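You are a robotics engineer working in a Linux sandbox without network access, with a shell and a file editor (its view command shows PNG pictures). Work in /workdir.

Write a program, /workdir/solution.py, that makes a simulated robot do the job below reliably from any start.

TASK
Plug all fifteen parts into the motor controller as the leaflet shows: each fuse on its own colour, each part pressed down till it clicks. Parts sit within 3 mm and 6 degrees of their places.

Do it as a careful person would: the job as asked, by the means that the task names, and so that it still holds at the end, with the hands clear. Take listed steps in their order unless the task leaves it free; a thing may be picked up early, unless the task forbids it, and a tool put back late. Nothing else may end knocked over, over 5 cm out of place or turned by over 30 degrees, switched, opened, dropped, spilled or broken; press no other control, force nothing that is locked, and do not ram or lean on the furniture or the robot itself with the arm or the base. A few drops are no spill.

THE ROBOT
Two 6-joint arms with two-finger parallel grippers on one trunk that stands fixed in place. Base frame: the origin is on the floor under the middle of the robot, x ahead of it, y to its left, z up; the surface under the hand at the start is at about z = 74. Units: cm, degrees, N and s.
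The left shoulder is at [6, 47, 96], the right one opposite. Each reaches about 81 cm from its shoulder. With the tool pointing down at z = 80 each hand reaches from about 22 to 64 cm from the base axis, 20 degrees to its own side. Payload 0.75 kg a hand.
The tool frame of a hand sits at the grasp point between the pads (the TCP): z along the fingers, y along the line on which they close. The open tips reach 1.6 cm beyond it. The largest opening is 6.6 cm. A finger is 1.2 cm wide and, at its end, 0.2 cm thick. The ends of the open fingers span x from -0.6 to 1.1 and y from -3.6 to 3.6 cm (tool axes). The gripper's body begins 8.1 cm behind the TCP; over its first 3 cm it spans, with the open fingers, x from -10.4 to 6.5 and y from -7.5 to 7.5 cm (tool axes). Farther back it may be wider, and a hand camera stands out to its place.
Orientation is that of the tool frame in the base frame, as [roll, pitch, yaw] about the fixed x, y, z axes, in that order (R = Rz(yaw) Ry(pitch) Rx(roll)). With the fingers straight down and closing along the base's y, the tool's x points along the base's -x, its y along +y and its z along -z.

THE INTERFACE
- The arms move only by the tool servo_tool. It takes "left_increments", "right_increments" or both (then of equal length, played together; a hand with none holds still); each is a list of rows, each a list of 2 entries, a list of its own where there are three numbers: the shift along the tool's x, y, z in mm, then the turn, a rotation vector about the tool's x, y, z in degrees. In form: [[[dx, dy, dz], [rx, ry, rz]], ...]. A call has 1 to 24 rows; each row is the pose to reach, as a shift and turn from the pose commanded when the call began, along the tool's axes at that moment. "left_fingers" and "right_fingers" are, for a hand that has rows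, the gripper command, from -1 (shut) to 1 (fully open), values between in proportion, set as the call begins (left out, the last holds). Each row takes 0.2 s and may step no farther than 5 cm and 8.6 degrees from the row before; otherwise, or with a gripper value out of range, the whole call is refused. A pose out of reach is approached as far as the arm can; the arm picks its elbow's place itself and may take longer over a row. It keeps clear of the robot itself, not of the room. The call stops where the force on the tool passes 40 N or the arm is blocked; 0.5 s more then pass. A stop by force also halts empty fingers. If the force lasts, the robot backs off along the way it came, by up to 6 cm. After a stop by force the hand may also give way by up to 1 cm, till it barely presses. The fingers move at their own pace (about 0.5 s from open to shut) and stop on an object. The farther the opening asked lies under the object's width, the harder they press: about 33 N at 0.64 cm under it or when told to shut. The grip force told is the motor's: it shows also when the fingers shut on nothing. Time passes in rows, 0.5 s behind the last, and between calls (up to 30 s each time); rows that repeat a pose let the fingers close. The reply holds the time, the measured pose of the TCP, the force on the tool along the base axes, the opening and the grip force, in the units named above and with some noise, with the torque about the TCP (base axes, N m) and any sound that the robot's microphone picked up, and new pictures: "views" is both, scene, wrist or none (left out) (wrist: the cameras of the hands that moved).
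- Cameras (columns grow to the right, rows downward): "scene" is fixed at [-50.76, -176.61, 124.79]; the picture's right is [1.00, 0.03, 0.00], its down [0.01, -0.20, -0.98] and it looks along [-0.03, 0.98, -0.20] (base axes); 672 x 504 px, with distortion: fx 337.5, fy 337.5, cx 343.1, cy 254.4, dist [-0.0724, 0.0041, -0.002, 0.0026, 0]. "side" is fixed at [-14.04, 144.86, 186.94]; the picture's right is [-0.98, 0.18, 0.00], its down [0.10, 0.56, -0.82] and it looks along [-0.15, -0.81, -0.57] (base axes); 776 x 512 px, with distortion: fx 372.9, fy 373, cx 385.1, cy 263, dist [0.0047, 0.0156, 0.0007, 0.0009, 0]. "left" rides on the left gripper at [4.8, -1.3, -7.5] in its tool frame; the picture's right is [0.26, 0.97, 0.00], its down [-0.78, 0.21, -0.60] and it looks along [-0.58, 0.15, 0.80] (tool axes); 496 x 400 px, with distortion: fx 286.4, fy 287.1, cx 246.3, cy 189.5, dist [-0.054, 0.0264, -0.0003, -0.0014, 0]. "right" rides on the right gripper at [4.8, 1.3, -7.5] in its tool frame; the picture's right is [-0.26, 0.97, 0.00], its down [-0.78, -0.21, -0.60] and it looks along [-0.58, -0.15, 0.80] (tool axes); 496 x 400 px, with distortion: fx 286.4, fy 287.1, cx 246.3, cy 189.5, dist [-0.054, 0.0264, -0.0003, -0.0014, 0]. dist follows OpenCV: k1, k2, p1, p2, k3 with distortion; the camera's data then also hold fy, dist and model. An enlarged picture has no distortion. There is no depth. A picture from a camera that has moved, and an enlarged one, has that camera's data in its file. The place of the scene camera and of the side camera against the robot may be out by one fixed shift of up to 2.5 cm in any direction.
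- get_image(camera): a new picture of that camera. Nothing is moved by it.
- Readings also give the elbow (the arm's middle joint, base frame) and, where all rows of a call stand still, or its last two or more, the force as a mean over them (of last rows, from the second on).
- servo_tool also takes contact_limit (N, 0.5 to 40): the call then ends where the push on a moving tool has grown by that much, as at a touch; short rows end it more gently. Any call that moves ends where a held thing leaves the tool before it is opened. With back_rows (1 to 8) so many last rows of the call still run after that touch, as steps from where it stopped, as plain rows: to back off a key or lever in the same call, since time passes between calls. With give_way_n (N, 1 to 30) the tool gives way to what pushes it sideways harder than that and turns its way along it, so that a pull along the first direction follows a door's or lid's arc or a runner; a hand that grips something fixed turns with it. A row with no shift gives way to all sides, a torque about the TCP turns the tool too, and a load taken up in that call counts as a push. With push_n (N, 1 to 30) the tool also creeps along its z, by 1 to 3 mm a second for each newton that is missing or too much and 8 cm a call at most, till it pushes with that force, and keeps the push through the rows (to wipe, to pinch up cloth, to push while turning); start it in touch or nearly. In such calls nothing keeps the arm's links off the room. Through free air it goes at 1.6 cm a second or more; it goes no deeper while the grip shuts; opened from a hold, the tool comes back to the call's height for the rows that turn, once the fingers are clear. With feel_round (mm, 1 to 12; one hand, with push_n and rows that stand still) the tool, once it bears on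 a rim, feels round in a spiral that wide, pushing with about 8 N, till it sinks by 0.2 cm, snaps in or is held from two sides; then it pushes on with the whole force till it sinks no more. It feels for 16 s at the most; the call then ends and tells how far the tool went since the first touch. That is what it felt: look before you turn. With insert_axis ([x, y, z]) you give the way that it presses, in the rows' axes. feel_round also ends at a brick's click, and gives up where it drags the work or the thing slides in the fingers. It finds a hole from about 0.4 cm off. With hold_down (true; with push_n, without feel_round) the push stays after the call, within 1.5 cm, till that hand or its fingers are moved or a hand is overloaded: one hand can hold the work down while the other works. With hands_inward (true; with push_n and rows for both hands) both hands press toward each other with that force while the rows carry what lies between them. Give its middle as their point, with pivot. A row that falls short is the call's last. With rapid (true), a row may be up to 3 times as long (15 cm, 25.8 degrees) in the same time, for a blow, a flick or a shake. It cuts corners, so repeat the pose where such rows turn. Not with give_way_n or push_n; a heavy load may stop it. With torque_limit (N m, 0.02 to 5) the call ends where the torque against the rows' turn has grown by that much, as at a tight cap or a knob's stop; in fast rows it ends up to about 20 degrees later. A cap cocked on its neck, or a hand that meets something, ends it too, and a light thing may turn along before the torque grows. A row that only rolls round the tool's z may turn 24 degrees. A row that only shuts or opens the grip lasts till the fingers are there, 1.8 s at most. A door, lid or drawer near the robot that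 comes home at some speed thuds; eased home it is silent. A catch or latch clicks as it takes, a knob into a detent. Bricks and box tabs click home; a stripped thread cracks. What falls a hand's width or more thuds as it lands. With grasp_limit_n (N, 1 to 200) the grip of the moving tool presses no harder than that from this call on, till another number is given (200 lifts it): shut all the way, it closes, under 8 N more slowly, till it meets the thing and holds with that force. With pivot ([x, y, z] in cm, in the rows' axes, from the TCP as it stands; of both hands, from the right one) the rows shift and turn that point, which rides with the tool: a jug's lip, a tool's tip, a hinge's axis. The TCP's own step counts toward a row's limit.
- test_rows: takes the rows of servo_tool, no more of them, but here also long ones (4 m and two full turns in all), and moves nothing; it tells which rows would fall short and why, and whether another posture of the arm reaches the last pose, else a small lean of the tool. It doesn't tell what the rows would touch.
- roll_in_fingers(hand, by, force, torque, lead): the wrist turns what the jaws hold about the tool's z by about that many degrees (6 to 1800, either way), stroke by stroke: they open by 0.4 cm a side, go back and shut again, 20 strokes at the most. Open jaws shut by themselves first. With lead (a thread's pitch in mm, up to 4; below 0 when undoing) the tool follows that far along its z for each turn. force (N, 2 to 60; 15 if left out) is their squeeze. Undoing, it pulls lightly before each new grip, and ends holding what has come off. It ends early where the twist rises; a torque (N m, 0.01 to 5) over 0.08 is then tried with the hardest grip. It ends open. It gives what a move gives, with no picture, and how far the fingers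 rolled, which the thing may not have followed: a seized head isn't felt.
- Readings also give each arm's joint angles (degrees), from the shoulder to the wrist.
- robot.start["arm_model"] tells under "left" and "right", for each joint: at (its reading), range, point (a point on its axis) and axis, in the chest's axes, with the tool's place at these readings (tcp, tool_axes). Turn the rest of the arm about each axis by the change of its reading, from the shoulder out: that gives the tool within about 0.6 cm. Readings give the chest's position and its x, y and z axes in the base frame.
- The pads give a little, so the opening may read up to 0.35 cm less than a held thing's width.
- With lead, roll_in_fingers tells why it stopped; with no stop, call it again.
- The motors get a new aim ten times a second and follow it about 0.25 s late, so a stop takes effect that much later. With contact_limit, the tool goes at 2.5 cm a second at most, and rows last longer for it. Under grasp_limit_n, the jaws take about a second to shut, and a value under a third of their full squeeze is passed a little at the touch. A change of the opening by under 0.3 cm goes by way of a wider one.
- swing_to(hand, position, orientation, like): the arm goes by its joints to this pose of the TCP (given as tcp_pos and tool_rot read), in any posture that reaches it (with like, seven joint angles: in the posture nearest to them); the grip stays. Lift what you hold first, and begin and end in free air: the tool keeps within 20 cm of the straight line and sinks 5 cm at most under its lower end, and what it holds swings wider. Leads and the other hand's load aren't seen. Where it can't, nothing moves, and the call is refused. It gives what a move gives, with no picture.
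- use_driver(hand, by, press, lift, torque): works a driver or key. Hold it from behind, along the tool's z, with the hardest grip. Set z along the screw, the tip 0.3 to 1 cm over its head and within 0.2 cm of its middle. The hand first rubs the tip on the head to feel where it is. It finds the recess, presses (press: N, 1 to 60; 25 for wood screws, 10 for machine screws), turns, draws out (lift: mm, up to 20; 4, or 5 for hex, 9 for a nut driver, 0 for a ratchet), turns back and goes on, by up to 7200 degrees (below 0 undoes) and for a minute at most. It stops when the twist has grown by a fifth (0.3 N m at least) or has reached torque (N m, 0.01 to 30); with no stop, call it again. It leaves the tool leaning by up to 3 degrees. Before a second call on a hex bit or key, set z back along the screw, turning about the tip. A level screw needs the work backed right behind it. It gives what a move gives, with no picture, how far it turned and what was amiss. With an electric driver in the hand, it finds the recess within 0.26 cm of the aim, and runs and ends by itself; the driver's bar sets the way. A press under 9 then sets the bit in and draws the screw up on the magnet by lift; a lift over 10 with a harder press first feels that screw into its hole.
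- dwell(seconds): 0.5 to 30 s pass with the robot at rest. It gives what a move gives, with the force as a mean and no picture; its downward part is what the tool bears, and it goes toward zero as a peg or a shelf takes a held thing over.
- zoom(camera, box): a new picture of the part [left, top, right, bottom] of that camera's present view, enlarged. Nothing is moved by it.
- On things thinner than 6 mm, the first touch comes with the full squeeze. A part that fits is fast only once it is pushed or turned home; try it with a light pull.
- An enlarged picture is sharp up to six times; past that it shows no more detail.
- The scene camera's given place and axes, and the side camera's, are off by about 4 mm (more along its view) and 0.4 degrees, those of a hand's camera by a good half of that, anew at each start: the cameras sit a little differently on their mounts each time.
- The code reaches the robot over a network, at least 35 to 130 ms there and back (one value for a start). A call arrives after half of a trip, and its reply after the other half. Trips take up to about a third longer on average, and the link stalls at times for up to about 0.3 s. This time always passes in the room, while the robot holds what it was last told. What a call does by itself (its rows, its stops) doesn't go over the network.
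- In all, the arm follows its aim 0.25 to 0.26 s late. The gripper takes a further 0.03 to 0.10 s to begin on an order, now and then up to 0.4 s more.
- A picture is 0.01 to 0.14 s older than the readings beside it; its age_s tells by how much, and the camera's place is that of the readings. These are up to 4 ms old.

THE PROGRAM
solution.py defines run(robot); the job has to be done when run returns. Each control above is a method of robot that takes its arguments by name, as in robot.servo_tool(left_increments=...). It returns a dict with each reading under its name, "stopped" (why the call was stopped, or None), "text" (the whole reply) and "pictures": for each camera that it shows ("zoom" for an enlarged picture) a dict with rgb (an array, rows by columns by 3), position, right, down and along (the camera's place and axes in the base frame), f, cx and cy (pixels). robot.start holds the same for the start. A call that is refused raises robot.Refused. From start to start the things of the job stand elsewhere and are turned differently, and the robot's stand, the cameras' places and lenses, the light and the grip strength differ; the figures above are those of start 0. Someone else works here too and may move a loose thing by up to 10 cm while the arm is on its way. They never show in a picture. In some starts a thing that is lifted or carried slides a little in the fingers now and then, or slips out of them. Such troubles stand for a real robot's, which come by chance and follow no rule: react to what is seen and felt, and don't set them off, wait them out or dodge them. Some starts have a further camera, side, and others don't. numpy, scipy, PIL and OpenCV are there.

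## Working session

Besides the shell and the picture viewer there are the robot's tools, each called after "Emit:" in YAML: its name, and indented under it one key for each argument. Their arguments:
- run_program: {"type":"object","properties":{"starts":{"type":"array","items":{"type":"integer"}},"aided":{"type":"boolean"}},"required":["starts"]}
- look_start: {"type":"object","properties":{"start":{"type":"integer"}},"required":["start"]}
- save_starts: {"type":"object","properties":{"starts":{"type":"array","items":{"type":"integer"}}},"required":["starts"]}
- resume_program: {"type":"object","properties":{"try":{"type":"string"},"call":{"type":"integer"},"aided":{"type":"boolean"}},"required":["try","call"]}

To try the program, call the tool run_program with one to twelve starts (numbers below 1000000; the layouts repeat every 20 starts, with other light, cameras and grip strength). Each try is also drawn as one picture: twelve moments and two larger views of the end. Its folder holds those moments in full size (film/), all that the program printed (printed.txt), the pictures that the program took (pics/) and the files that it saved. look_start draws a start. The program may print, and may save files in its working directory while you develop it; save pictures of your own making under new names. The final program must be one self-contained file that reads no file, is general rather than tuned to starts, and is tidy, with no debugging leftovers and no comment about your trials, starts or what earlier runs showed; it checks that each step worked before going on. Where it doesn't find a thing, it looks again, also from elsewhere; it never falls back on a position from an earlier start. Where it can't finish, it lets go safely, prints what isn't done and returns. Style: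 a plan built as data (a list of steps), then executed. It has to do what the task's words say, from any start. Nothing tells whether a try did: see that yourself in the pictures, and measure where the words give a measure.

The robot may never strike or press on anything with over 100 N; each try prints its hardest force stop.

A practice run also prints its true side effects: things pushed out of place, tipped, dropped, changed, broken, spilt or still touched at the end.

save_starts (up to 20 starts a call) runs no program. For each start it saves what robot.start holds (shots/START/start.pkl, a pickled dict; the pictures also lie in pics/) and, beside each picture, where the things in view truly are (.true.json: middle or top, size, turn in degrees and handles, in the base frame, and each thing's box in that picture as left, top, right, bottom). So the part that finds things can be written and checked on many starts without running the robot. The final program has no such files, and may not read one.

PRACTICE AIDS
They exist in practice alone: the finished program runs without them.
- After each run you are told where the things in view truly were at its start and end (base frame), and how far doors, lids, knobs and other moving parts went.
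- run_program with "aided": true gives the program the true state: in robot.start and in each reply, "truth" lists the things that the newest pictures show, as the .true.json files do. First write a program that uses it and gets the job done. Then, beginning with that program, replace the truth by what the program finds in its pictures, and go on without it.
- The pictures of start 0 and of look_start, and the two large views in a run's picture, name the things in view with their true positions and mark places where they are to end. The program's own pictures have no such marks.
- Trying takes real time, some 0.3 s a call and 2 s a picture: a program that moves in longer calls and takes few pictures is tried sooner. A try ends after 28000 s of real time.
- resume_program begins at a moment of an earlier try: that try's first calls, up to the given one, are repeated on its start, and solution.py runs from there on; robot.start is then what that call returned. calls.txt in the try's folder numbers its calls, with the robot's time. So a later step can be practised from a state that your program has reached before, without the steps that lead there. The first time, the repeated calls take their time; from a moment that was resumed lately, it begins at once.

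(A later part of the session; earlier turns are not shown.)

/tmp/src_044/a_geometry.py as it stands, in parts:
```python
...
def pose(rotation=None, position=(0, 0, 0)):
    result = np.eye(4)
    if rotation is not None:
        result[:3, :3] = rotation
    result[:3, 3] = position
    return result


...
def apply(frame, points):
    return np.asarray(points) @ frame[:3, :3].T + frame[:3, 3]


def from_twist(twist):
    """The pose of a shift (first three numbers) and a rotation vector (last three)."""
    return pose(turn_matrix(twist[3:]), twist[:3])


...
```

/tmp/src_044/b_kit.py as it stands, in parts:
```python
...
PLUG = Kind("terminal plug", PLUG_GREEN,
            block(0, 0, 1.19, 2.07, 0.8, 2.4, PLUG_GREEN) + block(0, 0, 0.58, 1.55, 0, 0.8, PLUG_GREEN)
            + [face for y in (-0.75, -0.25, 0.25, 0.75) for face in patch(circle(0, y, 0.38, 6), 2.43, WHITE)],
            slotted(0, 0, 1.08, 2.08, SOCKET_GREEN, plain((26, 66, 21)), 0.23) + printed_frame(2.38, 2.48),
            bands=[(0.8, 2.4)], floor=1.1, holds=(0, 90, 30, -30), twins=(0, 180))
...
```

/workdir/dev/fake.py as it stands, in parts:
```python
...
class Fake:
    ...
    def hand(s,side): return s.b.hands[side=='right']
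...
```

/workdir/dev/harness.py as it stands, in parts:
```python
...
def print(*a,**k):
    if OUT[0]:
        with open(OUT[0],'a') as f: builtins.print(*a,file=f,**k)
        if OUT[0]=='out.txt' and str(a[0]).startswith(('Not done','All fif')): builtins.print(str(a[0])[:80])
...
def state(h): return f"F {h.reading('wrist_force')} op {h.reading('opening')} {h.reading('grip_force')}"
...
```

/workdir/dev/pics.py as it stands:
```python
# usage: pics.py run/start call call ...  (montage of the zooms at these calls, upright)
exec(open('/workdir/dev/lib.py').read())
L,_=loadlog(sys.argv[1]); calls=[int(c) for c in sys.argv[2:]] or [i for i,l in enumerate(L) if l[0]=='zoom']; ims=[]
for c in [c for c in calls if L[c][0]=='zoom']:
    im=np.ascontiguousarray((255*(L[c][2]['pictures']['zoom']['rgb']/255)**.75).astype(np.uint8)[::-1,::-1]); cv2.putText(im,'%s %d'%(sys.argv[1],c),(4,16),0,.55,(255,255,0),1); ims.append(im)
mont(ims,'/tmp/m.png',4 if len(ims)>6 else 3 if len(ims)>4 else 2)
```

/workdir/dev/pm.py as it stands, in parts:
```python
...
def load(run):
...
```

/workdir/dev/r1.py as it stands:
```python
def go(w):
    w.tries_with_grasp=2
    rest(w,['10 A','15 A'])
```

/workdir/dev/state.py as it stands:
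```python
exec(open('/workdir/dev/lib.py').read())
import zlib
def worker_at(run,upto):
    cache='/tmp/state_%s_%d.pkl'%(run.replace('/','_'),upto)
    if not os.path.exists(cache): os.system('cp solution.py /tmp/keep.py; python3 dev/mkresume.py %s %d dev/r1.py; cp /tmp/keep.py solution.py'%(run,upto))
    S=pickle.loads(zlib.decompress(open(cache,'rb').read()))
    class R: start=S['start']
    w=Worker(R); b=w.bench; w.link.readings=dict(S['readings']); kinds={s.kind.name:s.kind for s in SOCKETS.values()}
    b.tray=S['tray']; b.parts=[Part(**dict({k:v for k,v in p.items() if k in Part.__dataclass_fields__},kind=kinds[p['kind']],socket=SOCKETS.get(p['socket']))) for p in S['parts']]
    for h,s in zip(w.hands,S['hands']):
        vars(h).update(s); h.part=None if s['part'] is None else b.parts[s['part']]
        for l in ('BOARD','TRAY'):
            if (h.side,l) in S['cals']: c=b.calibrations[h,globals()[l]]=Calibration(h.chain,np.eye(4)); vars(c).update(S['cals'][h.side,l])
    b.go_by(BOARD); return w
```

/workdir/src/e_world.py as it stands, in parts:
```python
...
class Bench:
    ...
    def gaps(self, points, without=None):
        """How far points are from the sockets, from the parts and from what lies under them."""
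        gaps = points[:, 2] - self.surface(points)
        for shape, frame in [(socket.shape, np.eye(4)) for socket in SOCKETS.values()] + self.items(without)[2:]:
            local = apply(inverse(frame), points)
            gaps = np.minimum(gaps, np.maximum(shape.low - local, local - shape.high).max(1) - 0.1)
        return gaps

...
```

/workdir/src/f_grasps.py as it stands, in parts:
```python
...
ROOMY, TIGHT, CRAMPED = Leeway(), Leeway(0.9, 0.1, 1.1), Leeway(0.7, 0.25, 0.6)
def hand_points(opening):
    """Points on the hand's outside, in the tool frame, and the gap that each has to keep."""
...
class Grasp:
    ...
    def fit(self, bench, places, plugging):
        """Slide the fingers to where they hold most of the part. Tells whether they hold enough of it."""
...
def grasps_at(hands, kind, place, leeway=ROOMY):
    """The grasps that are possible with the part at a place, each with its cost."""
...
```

Emit:
run_program:
  starts: [124,45,52,43,61,70]
  aided: true

```text
start 124: the program ran to its end; ended at 800 s after 562 calls; force stops 0; side effects: none; picture: runs/047_start124/film.png
truly, at the start (base frame, cm): processor module middle [49.0, -24.2, 76.1], turned -90.0 degrees; display module middle [63.0, 24.5, 76.2], turned -90.0 degrees; driver module middle [56.0, 26.9, 76.4], turned -90.0 degrees; driver module middle [56.0, 21.6, 76.4], turned -90.0 degrees; driver module middle [56.0, 16.3, 76.4], turned -90.0 degrees; terminal plug middle [63.0, -17.3, 76.5], turned -90.0 degrees; terminal plug middle [63.0, -22.6, 76.5], turned -90.0 degrees; plug-in relay middle [49.0, 25.0, 77.3], turned -90.0 degrees; plug-in relay middle [49.0, 17.5, 77.3], turned -90.0 degrees; red fuse middle [56.0, -22.6, 76.2], turned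 -90.0 degrees; blue fuse middle [56.0, -27.9, 76.2], turned -90.0 degrees; yellow fuse middle [56.0, -17.3, 76.2], turned -90.0 degrees; encoder knob middle [63.0, 17.0, 76.8], turned -90.0 degrees; encoder knob middle [49.0, -17.3, 76.8], turned -90.0 degrees; small black lid middle [46.8, 35.4, 75.8], turned -90.0 degrees; red patch lead middle [44.9, -58.8, 74.3]
truly, at the end (base frame, cm): processor module middle [49.0, -24.2, 76.1], turned -90.0 degrees; display module middle [63.0, 24.5, 76.2], turned -90.0 degrees; driver module middle [56.0, 26.9, 76.4], turned -90.0 degrees; driver module middle [56.0, 21.6, 76.4], turned -90.0 degrees; driver module middle [56.0, 16.3, 76.4], turned -90.0 degrees; terminal plug middle [60.5, 4.6, 77.8], turned -91.0 degrees; terminal plug middle [63.0, -22.6, 76.5], turned -90.0 degrees; plug-in relay middle [60.3, -4.8, 78.6], turned -91.0 degrees; plug-in relay middle [60.2, -10.0, 78.6], turned -91.0 degrees; red fuse middle [37.9, 0.4, 74.2], turned -62.0 degrees; blue fuse middle [55.0, -7.3, 77.5], turned -91.0 degrees; yellow fuse middle [56.0, -17.3, 76.2], turned -90.0 degrees; encoder knob middle [49.7, -5.3, 78.1], turned -91.0 degrees; encoder knob middle [49.0, -17.3, 76.8], turned -90.0 degrees; small black lid middle [46.8, 35.4, 75.8], turned -90.0 degrees; small black lid middle [58.5, 35.6, 75.8], turned -90.0 degrees
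calls 563 real 1158 cpu 138 clicks 5

start 45: the program ran to its end; ended at 704 s after 525 calls; force stops 0; side effects: none; picture: runs/047_start45/film.png
truly, at the start (base frame, cm): processor module middle [49.0, -24.3, 76.1], turned -90.0 degrees; display module middle [63.0, 24.5, 76.2], turned -90.0 degrees; terminal plug middle [63.0, -17.3, 76.5], turned -90.0 degrees; terminal plug middle [63.0, -22.6, 76.5], turned -90.0 degrees; terminal plug middle [63.0, -27.9, 76.5], turned -90.0 degrees; plug-in relay middle [49.0, 25.0, 77.3], turned -90.0 degrees; plug-in relay middle [49.0, 17.5, 77.3], turned -90.0 degrees; red fuse middle [56.0, -22.6, 76.2], turned -90.0 degrees; blue fuse middle [56.0, -27.9, 76.2], turned -90.0 degrees; yellow fuse middle [56.0, -17.3, 76.2], turned -90.0 degrees; encoder knob middle [49.0, -17.3, 76.8], turned -90.0 degrees; cup carrier middle [52.5, 59.5, 76.9], turned -90.0 degrees; black patch lead middle [44.8, -44.3, 74.3]; black patch plug middle [54.9, -39.8, 74.6], turned -90.0 degrees; cup practice board middle [56.0, 61.0, 75.5], turned -90.0 degrees; carrier handle middle [66.5, 59.5, 81.1], turned -90.0 degrees
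truly, at the end (base frame, cm): processor module middle [49.0, -24.3, 76.1], turned -90.0 degrees; display module middle [63.0, 24.5, 76.2], turned -90.0 degrees; terminal plug middle [60.4, 4.7, 77.9], turned -90.0 degrees; terminal plug middle [63.0, -22.6, 76.5], turned -90.0 degrees; terminal plug middle [63.0, -27.9, 76.5], turned -90.0 degrees; plug-in relay middle [60.3, -4.8, 78.6], turned -90.0 degrees; plug-in relay middle [60.3, -9.9, 78.6], turned -90.0 degrees; red fuse middle [56.0, -22.6, 76.2], turned -90.0 degrees; blue fuse middle [55.0, -7.3, 77.5], turned -90.0 degrees; yellow fuse middle [56.0, -17.3, 76.2], turned -90.0 degrees; encoder knob middle [49.7, -5.3, 78.1], turned -90.0 degrees; encoder knob middle [49.0, -17.3, 76.8], turned -90.0 degrees; small black lid middle [46.8, 35.4, 75.8], turned -90.0 degrees; small black lid middle [58.5, 35.6, 75.8], turned -90.0 degrees; black patch plug middle [54.9, -39.8, 74.6], turned -90.0 degrees; black patch lead middle [44.8, -44.3, 74.3]
calls 526 real 1115 cpu 129 clicks 5

start 52: the program ran to its end; ended at 900 s after 590 calls; force stops 0; side effects: none; picture: runs/047_start52/film.png
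truly, at the start (base frame, cm): processor module middle [49.0, -24.3, 76.1], turned -90.0 degrees; display module middle [63.0, 24.5, 76.2], turned -90.0 degrees; driver module middle [56.0, 26.9, 76.4], turned -90.0 degrees; driver module middle [56.0, 21.6, 76.4], turned -90.0 degrees; driver module middle [56.0, 16.3, 76.4], turned -90.0 degrees; terminal plug middle [63.0, -17.3, 76.5], turned -90.0 degrees; terminal plug middle [63.0, -22.6, 76.5], turned -90.0 degrees; terminal plug middle [63.0, -27.9, 76.5], turned -90.0 degrees; plug-in relay middle [49.0, 25.0, 77.3], turned -90.0 degrees; plug-in relay middle [49.0, 17.5, 77.3], turned -90.0 degrees; red fuse middle [56.0, -22.6, 76.2], turned -90.0 degrees; blue fuse middle [56.0, -27.9, 76.2], turned -90.0 degrees; yellow fuse middle [56.0, -17.3, 76.2], turned -90.0 degrees; encoder knob middle [63.0, 17.0, 76.8], turned -90.0 degrees; encoder knob middle [49.0, -17.3, 76.8], turned -90.0 degrees; black patch lead middle [44.8, -44.3, 74.3]
truly, at the end (base frame, cm): processor module middle [49.0, -24.3, 76.1], turned -90.0 degrees; display module middle [63.0, 24.5, 76.2], turned -90.0 degrees; driver module middle [56.0, 26.9, 76.4], turned -90.0 degrees; driver module middle [56.0, 21.6, 76.4], turned -90.0 degrees; driver module middle [56.0, 16.3, 76.4], turned -90.0 degrees; terminal plug middle [60.2, 4.4, 77.8], turned -89.0 degrees; terminal plug middle [63.0, -22.6, 76.5], turned -90.0 degrees; terminal plug middle [63.0, -27.9, 76.5], turned -90.0 degrees; plug-in relay middle [60.3, -5.0, 78.6], turned -89.0 degrees; plug-in relay middle [60.4, -10.1, 78.6], turned -89.0 degrees; blue fuse middle [55.1, -7.7, 77.6], turned -89.0 degrees; yellow fuse middle [56.0, -17.3, 76.2], turned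 -90.0 degrees; encoder knob middle [49.8, -5.7, 78.1], turned 13.0 degrees; encoder knob middle [49.0, -17.3, 76.8], turned -90.0 degrees; small black lid middle [46.8, 35.4, 75.8], turned -90.0 degrees; black patch plug middle [54.9, -39.8, 74.6], turned -90.0 degrees
calls 591 real 1315 cpu 153 clicks 5

start 43: the program ran to its end; ended at 673 s after 501 calls; force stops 0; side effects: none; picture: runs/047_start43/film.png
truly, at the start (base frame, cm): processor module middle [49.0, -24.3, 76.1], turned -90.0 degrees; display module middle [63.0, 24.5, 76.2], turned -90.0 degrees; driver module middle [56.0, 26.9, 76.4], turned -90.0 degrees; driver module middle [56.0, 21.6, 76.4], turned -90.0 degrees; driver module middle [56.0, 16.3, 76.4], turned -90.0 degrees; terminal plug middle [63.0, -17.3, 76.5], turned -90.0 degrees; terminal plug middle [63.0, -22.6, 76.5], turned -90.0 degrees; terminal plug middle [63.0, -27.9, 76.5], turned -90.0 degrees; plug-in relay middle [49.0, 25.0, 77.3], turned -90.0 degrees; plug-in relay middle [49.0, 17.5, 77.3], turned -90.0 degrees; red fuse middle [56.0, -22.6, 76.2], turned -90.0 degrees; blue fuse middle [56.0, -27.9, 76.2], turned -90.0 degrees; yellow fuse middle [56.0, -17.3, 76.2], turned -90.0 degrees; encoder knob middle [63.0, 17.0, 76.8], turned -90.0 degrees; encoder knob middle [49.0, -17.3, 76.8], turned -90.0 degrees; controller main board middle [55.0, -0.5, 76.7], turned -90.0 degrees
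truly, at the end (base frame, cm): processor module middle [49.0, -24.3, 76.1], turned -90.0 degrees; display module middle [63.0, 24.5, 76.2], turned -90.0 degrees; driver module middle [56.0, 26.9, 76.4], turned -90.0 degrees; driver module middle [56.0, 21.6, 76.4], turned -90.0 degrees; driver module middle [56.0, 16.3, 76.4], turned -90.0 degrees; terminal plug middle [60.5, 4.5, 77.8], turned -91.0 degrees; terminal plug middle [63.0, -22.6, 76.5], turned -90.0 degrees; terminal plug middle [63.0, -27.9, 76.5], turned -90.0 degrees; plug-in relay middle [60.3, -4.9, 78.6], turned -90.0 degrees; plug-in relay middle [60.2, -10.0, 78.7], turned -91.0 degrees; red fuse middle [56.0, -22.6, 76.2], turned -90.0 degrees; blue fuse middle [55.0, -7.4, 77.5], turned -91.0 degrees; yellow fuse middle [56.0, -17.3, 76.2], turned -90.0 degrees; encoder knob middle [49.7, -5.3, 78.1], turned -91.0 degrees; encoder knob middle [49.0, -17.3, 76.8], turned -90.0 degrees; small black lid middle [46.8, 35.4, 75.8], turned -90.0 degrees
calls 502 real 1037 cpu 92 clicks 5

start 61: the program ran to its end; ended at 579 s after 252 calls; force stops 0; side effects: none; picture: runs/047_start61/film.png
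truly, at the start (base frame, cm): processor module middle [49.0, -24.3, 76.1], turned -90.0 degrees; display module middle [63.0, 24.5, 76.2], turned -90.0 degrees; driver module middle [56.0, 26.9, 76.4], turned -90.0 degrees; driver module middle [56.0, 21.6, 76.4], turned -90.0 degrees; driver module middle [56.0, 16.3, 76.4], turned -90.0 degrees; terminal plug middle [63.0, -17.3, 76.5], turned -90.0 degrees; terminal plug middle [63.0, -22.6, 76.5], turned -90.0 degrees; terminal plug middle [63.0, -27.9, 76.5], turned -90.0 degrees; plug-in relay middle [49.0, 25.0, 77.3], turned -90.0 degrees; plug-in relay middle [49.0, 17.5, 77.3], turned -90.0 degrees; red fuse middle [56.0, -22.6, 76.2], turned -90.0 degrees; blue fuse middle [56.0, -27.9, 76.2], turned -90.0 degrees; yellow fuse middle [56.0, -17.3, 76.2], turned -90.0 degrees; encoder knob middle [63.0, 17.0, 76.8], turned -90.0 degrees; encoder knob middle [49.0, -17.3, 76.8], turned -90.0 degrees; black patch lead middle [44.8, -44.3, 74.3]
truly, at the end (base frame, cm): processor module middle [49.0, -24.3, 76.1], turned -90.0 degrees; display module middle [63.0, 24.5, 76.2], turned -90.0 degrees; driver module middle [56.0, 26.9, 76.4], turned -90.0 degrees; driver module middle [56.0, 21.6, 76.4], turned -90.0 degrees; driver module middle [56.0, 16.3, 76.4], turned -90.0 degrees; terminal plug middle [61.1, -14.3, 76.1], turned -91.0 degrees; terminal plug middle [63.0, -22.6, 76.5], turned -90.0 degrees; terminal plug middle [63.0, -27.9, 76.5], turned -90.0 degrees; plug-in relay middle [49.0, 25.0, 77.3], turned -90.0 degrees; plug-in relay middle [49.0, 17.5, 77.3], turned -90.0 degrees; red fuse middle [56.0, -22.6, 76.2], turned -90.0 degrees; blue fuse middle [56.0, -27.9, 76.2], turned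 -90.0 degrees; yellow fuse middle [56.0, -17.3, 76.2], turned -90.0 degrees; encoder knob middle [63.0, 17.0, 76.8], turned -90.0 degrees; encoder knob middle [49.0, -17.3, 76.8], turned -90.0 degrees; small black lid middle [46.8, 35.4, 75.8], turned -90.0 degrees
FAILED MOTOR 2
calls 253 real 752 cpu 274 clicks 0

start 70: the program ran to its end; ended at 765 s after 544 calls; force stops 0; side effects: none; picture: runs/047_start70/film.png
truly, at the start (base frame, cm): processor module middle [49.0, -24.3, 76.1], turned -90.0 degrees; display module middle [63.0, 24.5, 76.2], turned -90.0 degrees; driver module middle [56.0, 26.9, 76.4], turned -90.0 degrees; driver module middle [56.0, 21.6, 76.4], turned -90.0 degrees; driver module middle [56.0, 16.3, 76.4], turned -90.0 degrees; terminal plug middle [63.0, -17.3, 76.5], turned -90.0 degrees; terminal plug middle [63.0, -22.6, 76.5], turned -90.0 degrees; terminal plug middle [63.0, -27.9, 76.5], turned -90.0 degrees; plug-in relay middle [49.0, 25.0, 77.3], turned -90.0 degrees; plug-in relay middle [49.0, 17.5, 77.3], turned -90.0 degrees; red fuse middle [56.0, -22.6, 76.2], turned -90.0 degrees; blue fuse middle [56.0, -27.9, 76.2], turned -90.0 degrees; yellow fuse middle [56.0, -17.3, 76.2], turned -90.0 degrees; encoder knob middle [63.0, 17.0, 76.8], turned -90.0 degrees; encoder knob middle [49.0, -17.3, 76.8], turned -90.0 degrees; cup carrier middle [52.5, 59.5, 76.9], turned -90.0 degrees
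truly, at the end (base frame, cm): processor module middle [49.0, -24.3, 76.1], turned -90.0 degrees; display module middle [63.0, 24.5, 76.2], turned -90.0 degrees; driver module middle [56.0, 26.9, 76.4], turned -90.0 degrees; driver module middle [56.0, 21.6, 76.4], turned -90.0 degrees; driver module middle [56.0, 16.3, 76.4], turned -90.0 degrees; terminal plug middle [60.5, 4.5, 77.8], turned 91.0 degrees; terminal plug middle [63.0, -22.6, 76.5], turned -90.0 degrees; terminal plug middle [63.0, -27.9, 76.5], turned -90.0 degrees; plug-in relay middle [60.4, -4.9, 78.6], turned -91.0 degrees; plug-in relay middle [60.3, -10.1, 78.6], turned -91.0 degrees; red fuse middle [56.0, -22.6, 76.2], turned -90.0 degrees; blue fuse middle [55.1, -7.4, 77.5], turned -91.0 degrees; yellow fuse middle [56.0, -17.3, 76.2], turned -90.0 degrees; encoder knob middle [49.8, -5.4, 78.1], turned -89.0 degrees; encoder knob middle [49.0, -17.3, 76.8], turned -90.0 degrees; small black lid middle [46.8, 35.4, 75.8], turned -90.0 degrees
calls 545 real 1171 cpu 146 clicks 5
```

```bash
cd /workdir && grep -E "While|==|LAID| find .*anyhow" runs/047_start61/out.txt | tr -s ' ' | cut -c1-140 | head -24; python3 - <<'E'
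import pickle
L,_=pickle.load(open('/workdir/runs/047_start124/log.pkl','rb')); last=None; li=0
for i,(n,k,r) in enumerate(L):
    for x in r.get('truth') or []:
        if x['name']=='red fuse':
            if x['centre']!=last: print('last same',li,'now',i,x['centre'],x['yaw'],x['tilt']); last=x['centre']
            li=i
E
grep -E "While|==|LAID" runs/047_start124/out.txt | tr -s ' ' | cut -c1-110
```

```text
31 == MOTOR 2 t 45 r 0 30 [ 8. -17.] -> mat [ 0. 0. 30.] c17
While testing: DROP 0.2 #45
While trying to plug a terminal plug into MOTOR 2: the terminal plug has left the fingers
62 find terminal plug {'anyhow': True} -1.00 False
66 find terminal plug {'anyhow': True} -1.00 False
71 find terminal plug {'anyhow': True} -1.00 False
76 find terminal plug {'anyhow': True} 0.81 [ 4.94 -13.75 -0.36 -29.99 84.83 -31.35]
82 find terminal plug {'anyhow': True} 0.64 [ 4.93 -13.72 -0.36 -29.92 84.57 -33.79]
While trying to plug a terminal plug into MOTOR 2: there is no way to take the terminal plug
96 find terminal plug {'anyhow': True} 0.77 [ 4.93 -13.75 -0.36 -28.68 84.44 -31.09]
102 find terminal plug {'anyhow': True} 0.65 [ 4.99 -13.68 -0.43 -29.48 84.43 -33.33]
While trying to plug a terminal plug into MOTOR 2: there is no way to take the terminal plug
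116 find terminal plug {'anyhow': True} 0.78 [ 4.93 -13.75 -0.36 -28.79 84.37 -31.22]
122 find terminal plug {'anyhow': True} 0.60 [ 4.92 -13.71 -0.37 -30.01 84.52 -33.54]
While trying to plug a terminal plug into MOTOR 2: there is no way to take the terminal plug
136 find terminal plug {'anyhow': True} 0.78 [ 4.93 -13.75 -0.36 -28.87 84.48 -31.04]
142 find terminal plug {'anyhow': True} 0.60 [ 5. -13.7 -0.47 -29.31 84.76 -32.69]
While trying to plug a terminal plug into MOTOR 2: there is no way to take the terminal plug
156 find terminal plug {'anyhow': True} 0.78 [ 4.91 -13.76 -0.34 -28.44 84.58 -30.16]
162 find terminal plug {'anyhow': True} 0.63 [ 5.03 -13.7 -0.52 -29.18 84.57 -32.46]
While trying to plug a terminal plug into MOTOR 2: there is no way to take the terminal plug
176 find terminal plug {'anyhow': True} 0.79 [ 4.93 -13.75 -0.36 -28.58 84.38 -31. ]
182 find terminal plug {'anyhow': True} 0.61 [ 4.96 -13.7 -0.4 -30.07 84.57 -33.7 ]
While trying to plug a terminal plug into MOTOR 2: there is no way to take the terminal plug
last same 0 now 0 [56.0, -22.6, 76.2] -90.0 0
last same 311 now 312 [56.0, -22.5, 76.3] -90.0 6
last same 372 now 373 [56.0, -22.6, 76.3] -90.0 4
last same 373 now 374 [56.0, -22.5, 76.3] -91.0 9
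last same 374 now 375 [55.9, -22.5, 76.3] -91.0 10
last same 375 now 376 [55.9, -22.5, 76.4] -91.0 10
last same 376 now 377 [56.0, -22.4, 76.5] -91.0 13
last same 377 now 378 [56.2, -22.3, 77.6] -91.0 18
last same 378 now 379 [55.1, -7.2, 78.9] -90.0 6
last same 379 now 380 [55.1, -7.3, 78.9] -90.0 6
last same 383 now 384 [55.1, -7.3, 78.8] -90.0 6
last same 384 now 385 [55.1, -7.4, 78.7] -90.0 5
last same 385 now 386 [55.4, -7.1, 80.2] -90.0 6
last same 386 now 387 [55.3, -12.2, 84.8] -90.0 6
last same 388 now 389 [55.0, -12.4, 84.7] -90.0 5
last same 389 now 390 [42.8, -26.5, 83.6] -45.0 5
last same 390 now 391 [42.7, -26.5, 83.6] -45.0 5
last same 392 now 393 [42.7, -26.5, 83.7] -45.0 5
last same 393 now 394 [55.4, -7.4, 78.9] -90.0 6
last same 398 now 399 [55.4, -7.4, 78.8] -90.0 6
last same 400 now 401 [55.7, -7.2, 80.2] -90.0 6
last same 401 now 402 [55.8, -12.3, 84.9] -90.0 6
last same 402 now 403 [55.8, -12.3, 84.8] -90.0 6
last same 403 now 404 [55.5, -12.5, 84.7] -90.0 5
last same 404 now 405 [42.8, -26.7, 83.7] -45.0 5
last same 407 now 408 [42.7, -26.7, 83.7] -45.0 5
last same 408 now 409 [37.9, -0.2, 75.0] -60.0 1
last same 410 now 411 [37.8, -0.3, 75.0] -60.0 2
last same 411 now 412 [37.7, 0.0, 74.9] -60.0 28
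last same 412 now 413 [37.9, 0.4, 74.2] -62.0 87
31 == MOTOR 2 t 48 r 0 30 [ 8. -17.] -> mat [ 0. 0. 30.] c15
While testing: DROP 0.8 #46
While trying to plug a terminal plug into MOTOR 2: the terminal plug has left the fingers
69 == MOTOR 2 t 108 l -30 40 [-8. -3.] -> seat [0. 0. 0.] c9
109 == RELAY 1 t 160 l 0 25 [-6. 26.] -> mat [0. 0. 0.] c19
While testing: FORGET
147 == RELAY 1 t 213 r 0 55 [-11. -0.] -> seat [0. 0. 0.] c10
189 == RELAY 2 t 263 l 0 25 [-6. 18.] -> mat [0. 0. 0.] c10
While testing: DROP 0.6 #203
While trying to plug a relay into RELAY 2: the relay has left the fingers
229 == RELAY 2 t 322 l 0 115 [-21. 6.] -> mat [ 69. 69. -69.] c21
255 == RELAY 2 t 362 r 0 55 [-17. 2.] -> seat [0. 0. 0.] c5
299 == 15 A t 414 r 0 30 [ 1. -27.] -> seat [0. 0. 0.] c1
While testing: DROP 0.2 #314
While trying to plug a blue fuse into 15 A: the blue fuse has left the fingers
367 == 15 A t 518 r 0 30 [ 1. -23.] -> seat [0. 0. 0.] c3
While trying to plug a blue fuse into 15 A: the blue fuse sits wrongly in the fingers
392 == 15 A t 556 r 0 0 held -> seat [0. 0. 0.] c0
While trying to plug a blue fuse into 15 A: the blue fuse sits wrongly in the fingers
413 LAID DOWN
425 == 15 A t 611 r 90 50 [-18. 1.] -> seat [0. 0. 0.] c10
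467 == SPEED t 664 l 315 35 [ 8. 18.] -> seat [0. 0. 0.] c2
While testing: DROP 0.1 #480
While trying to plug a knob into SPEED: the knob has left the fingers
524 == SPEED t 757 l 315 35 [ 7. 16.] -> seat [0. 0. 0.] c2
```

```bash
cd /workdir && cat dev/t_plan.py; python3 dev/pics.py 047/61 80 82
```

```text
# plays the grasp planning through from a saved state
exec(open('/workdir/dev/state.py').read())
w=worker_at(sys.argv[1],int(sys.argv[2])); b=w.bench
if len(sys.argv)>3:
    pl=[p for p in b.parts if p.kind is PLUG]; ref=[p for p in pl if not p.socket and p.pose is not None][0]
    for p,y in zip(pl,(-17,-22,-27)):
        p.pose=pose(ref.pose[:3,:3],(ref.pose[0,3],y,ref.pose[2,3])); p.socket=None
for name,s in SOCKETS.items():
    if b.part_in(s): continue
    part=max((p for p in b.parts if p.kind is s.kind and not p.socket),key=lambda p:(b.surface(p.middle())!=PAD_Z,p.pose[1,3])); out=[]
    for _ in range(5):
        t=time.process_time()
        for lw in (ROOMY,TIGHT,CRAMPED):
            m=next_move(b,part,grasps_at(w.hands,part.kind,part.pose,lw),s)
            if m.grasp: break
        if not m.grasp: out.append('NONE'); break
        out.append('%s%d/%d>%s c%.1f (%.1fs)'%(m.grasp.hand.side[0],m.grasp.yaw,m.grasp.tilt,'seat' if m.plugging else np.round(turn_vector(m.place)/DEG),m.cost,time.process_time()-t))
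        part.pose=m.place
        if m.plugging: part.socket=s; break
    print(name,' | '.join(out))
```

View /tmp/m.png

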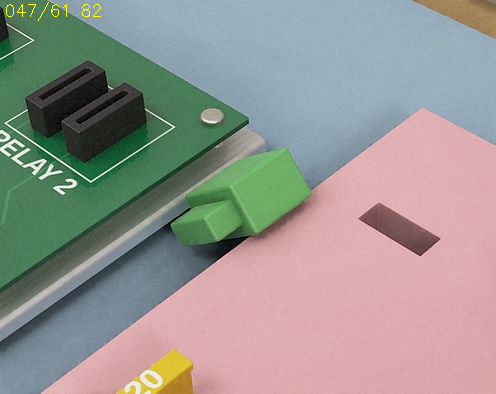

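```bash
cd /workdir && cat > /tmp/t1.py <<'E'
exec(open('/workdir/dev/state.py').read())
w=worker_at('047/61',31); b=w.bench
part=max((p for p in b.parts if p.kind is PLUG),key=lambda p:p.pose[1,3]); part.strayed=True
part.pose=from_twist(np.r_[4.93,-13.72,-0.38,np.radians([-29.9,84.5,-32])])
for lw in (ROOMY,TIGHT,CRAMPED):
    G=grasps_at(w.hands,PLUG,part.pose,lw); out=[]
    for c,g in G:
        g=copy(g); f=g.fit(b,[part.pose],False); pts,needs=hand_points(g.width+lw.room)
        out.append((f,round(float((b.gaps(apply(part.pose@g.tool,pts),part)-needs).min()),2),g.hand.side[0],g.yaw,g.tilt,round(c)))
    builtins.print(lw,len(G),sorted(out,reverse=True)[:4])
E
OMP_NUM_THREADS=1 python3 /tmp/t1.py 2>&1 | tail -5 | sed 's/np\.//g' | cut -c1-400
```

```text
Traceback (most recent call last):
  File "/tmp/t1.py", line 10, in <module>
    builtins.print(lw,len(G),sorted(out,reverse=True)[:4])
    ^^^^^^^^
NameError: name 'builtins' is not defined. Did you forget to import 'builtins'?
```

```bash
cd /workdir && sed -i 's/builtins.print/print/' /tmp/t1.py && OMP_NUM_THREADS=1 python3 /tmp/t1.py 2>&1 | tail -5 | sed 's/np\.//g' | cut -c1-400
```

```text
Leeway(room=1.6, slack=0.0, depth=inf) 0 []
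Leeway(room=0.9, slack=0.1, depth=1.1) 0 []
Leeway(room=0.7, slack=0.25, depth=0.6) 0 []
```

```bash
cd /workdir && cp -r src /tmp/src_047 && cat src/[a-z]_*.py > solution.py && python3 -m py_compile solution.py && rm -rf __pycache__; awk 'length>120' solution.py | wc -l; grep -cE "open\(|pickle|truth" solution.py; ls -d runs/*_start{84,85,86,87,88,89,90,91,92,93,94,95} 2>/dev/null | wc -l
```

```text
0
0
0
```

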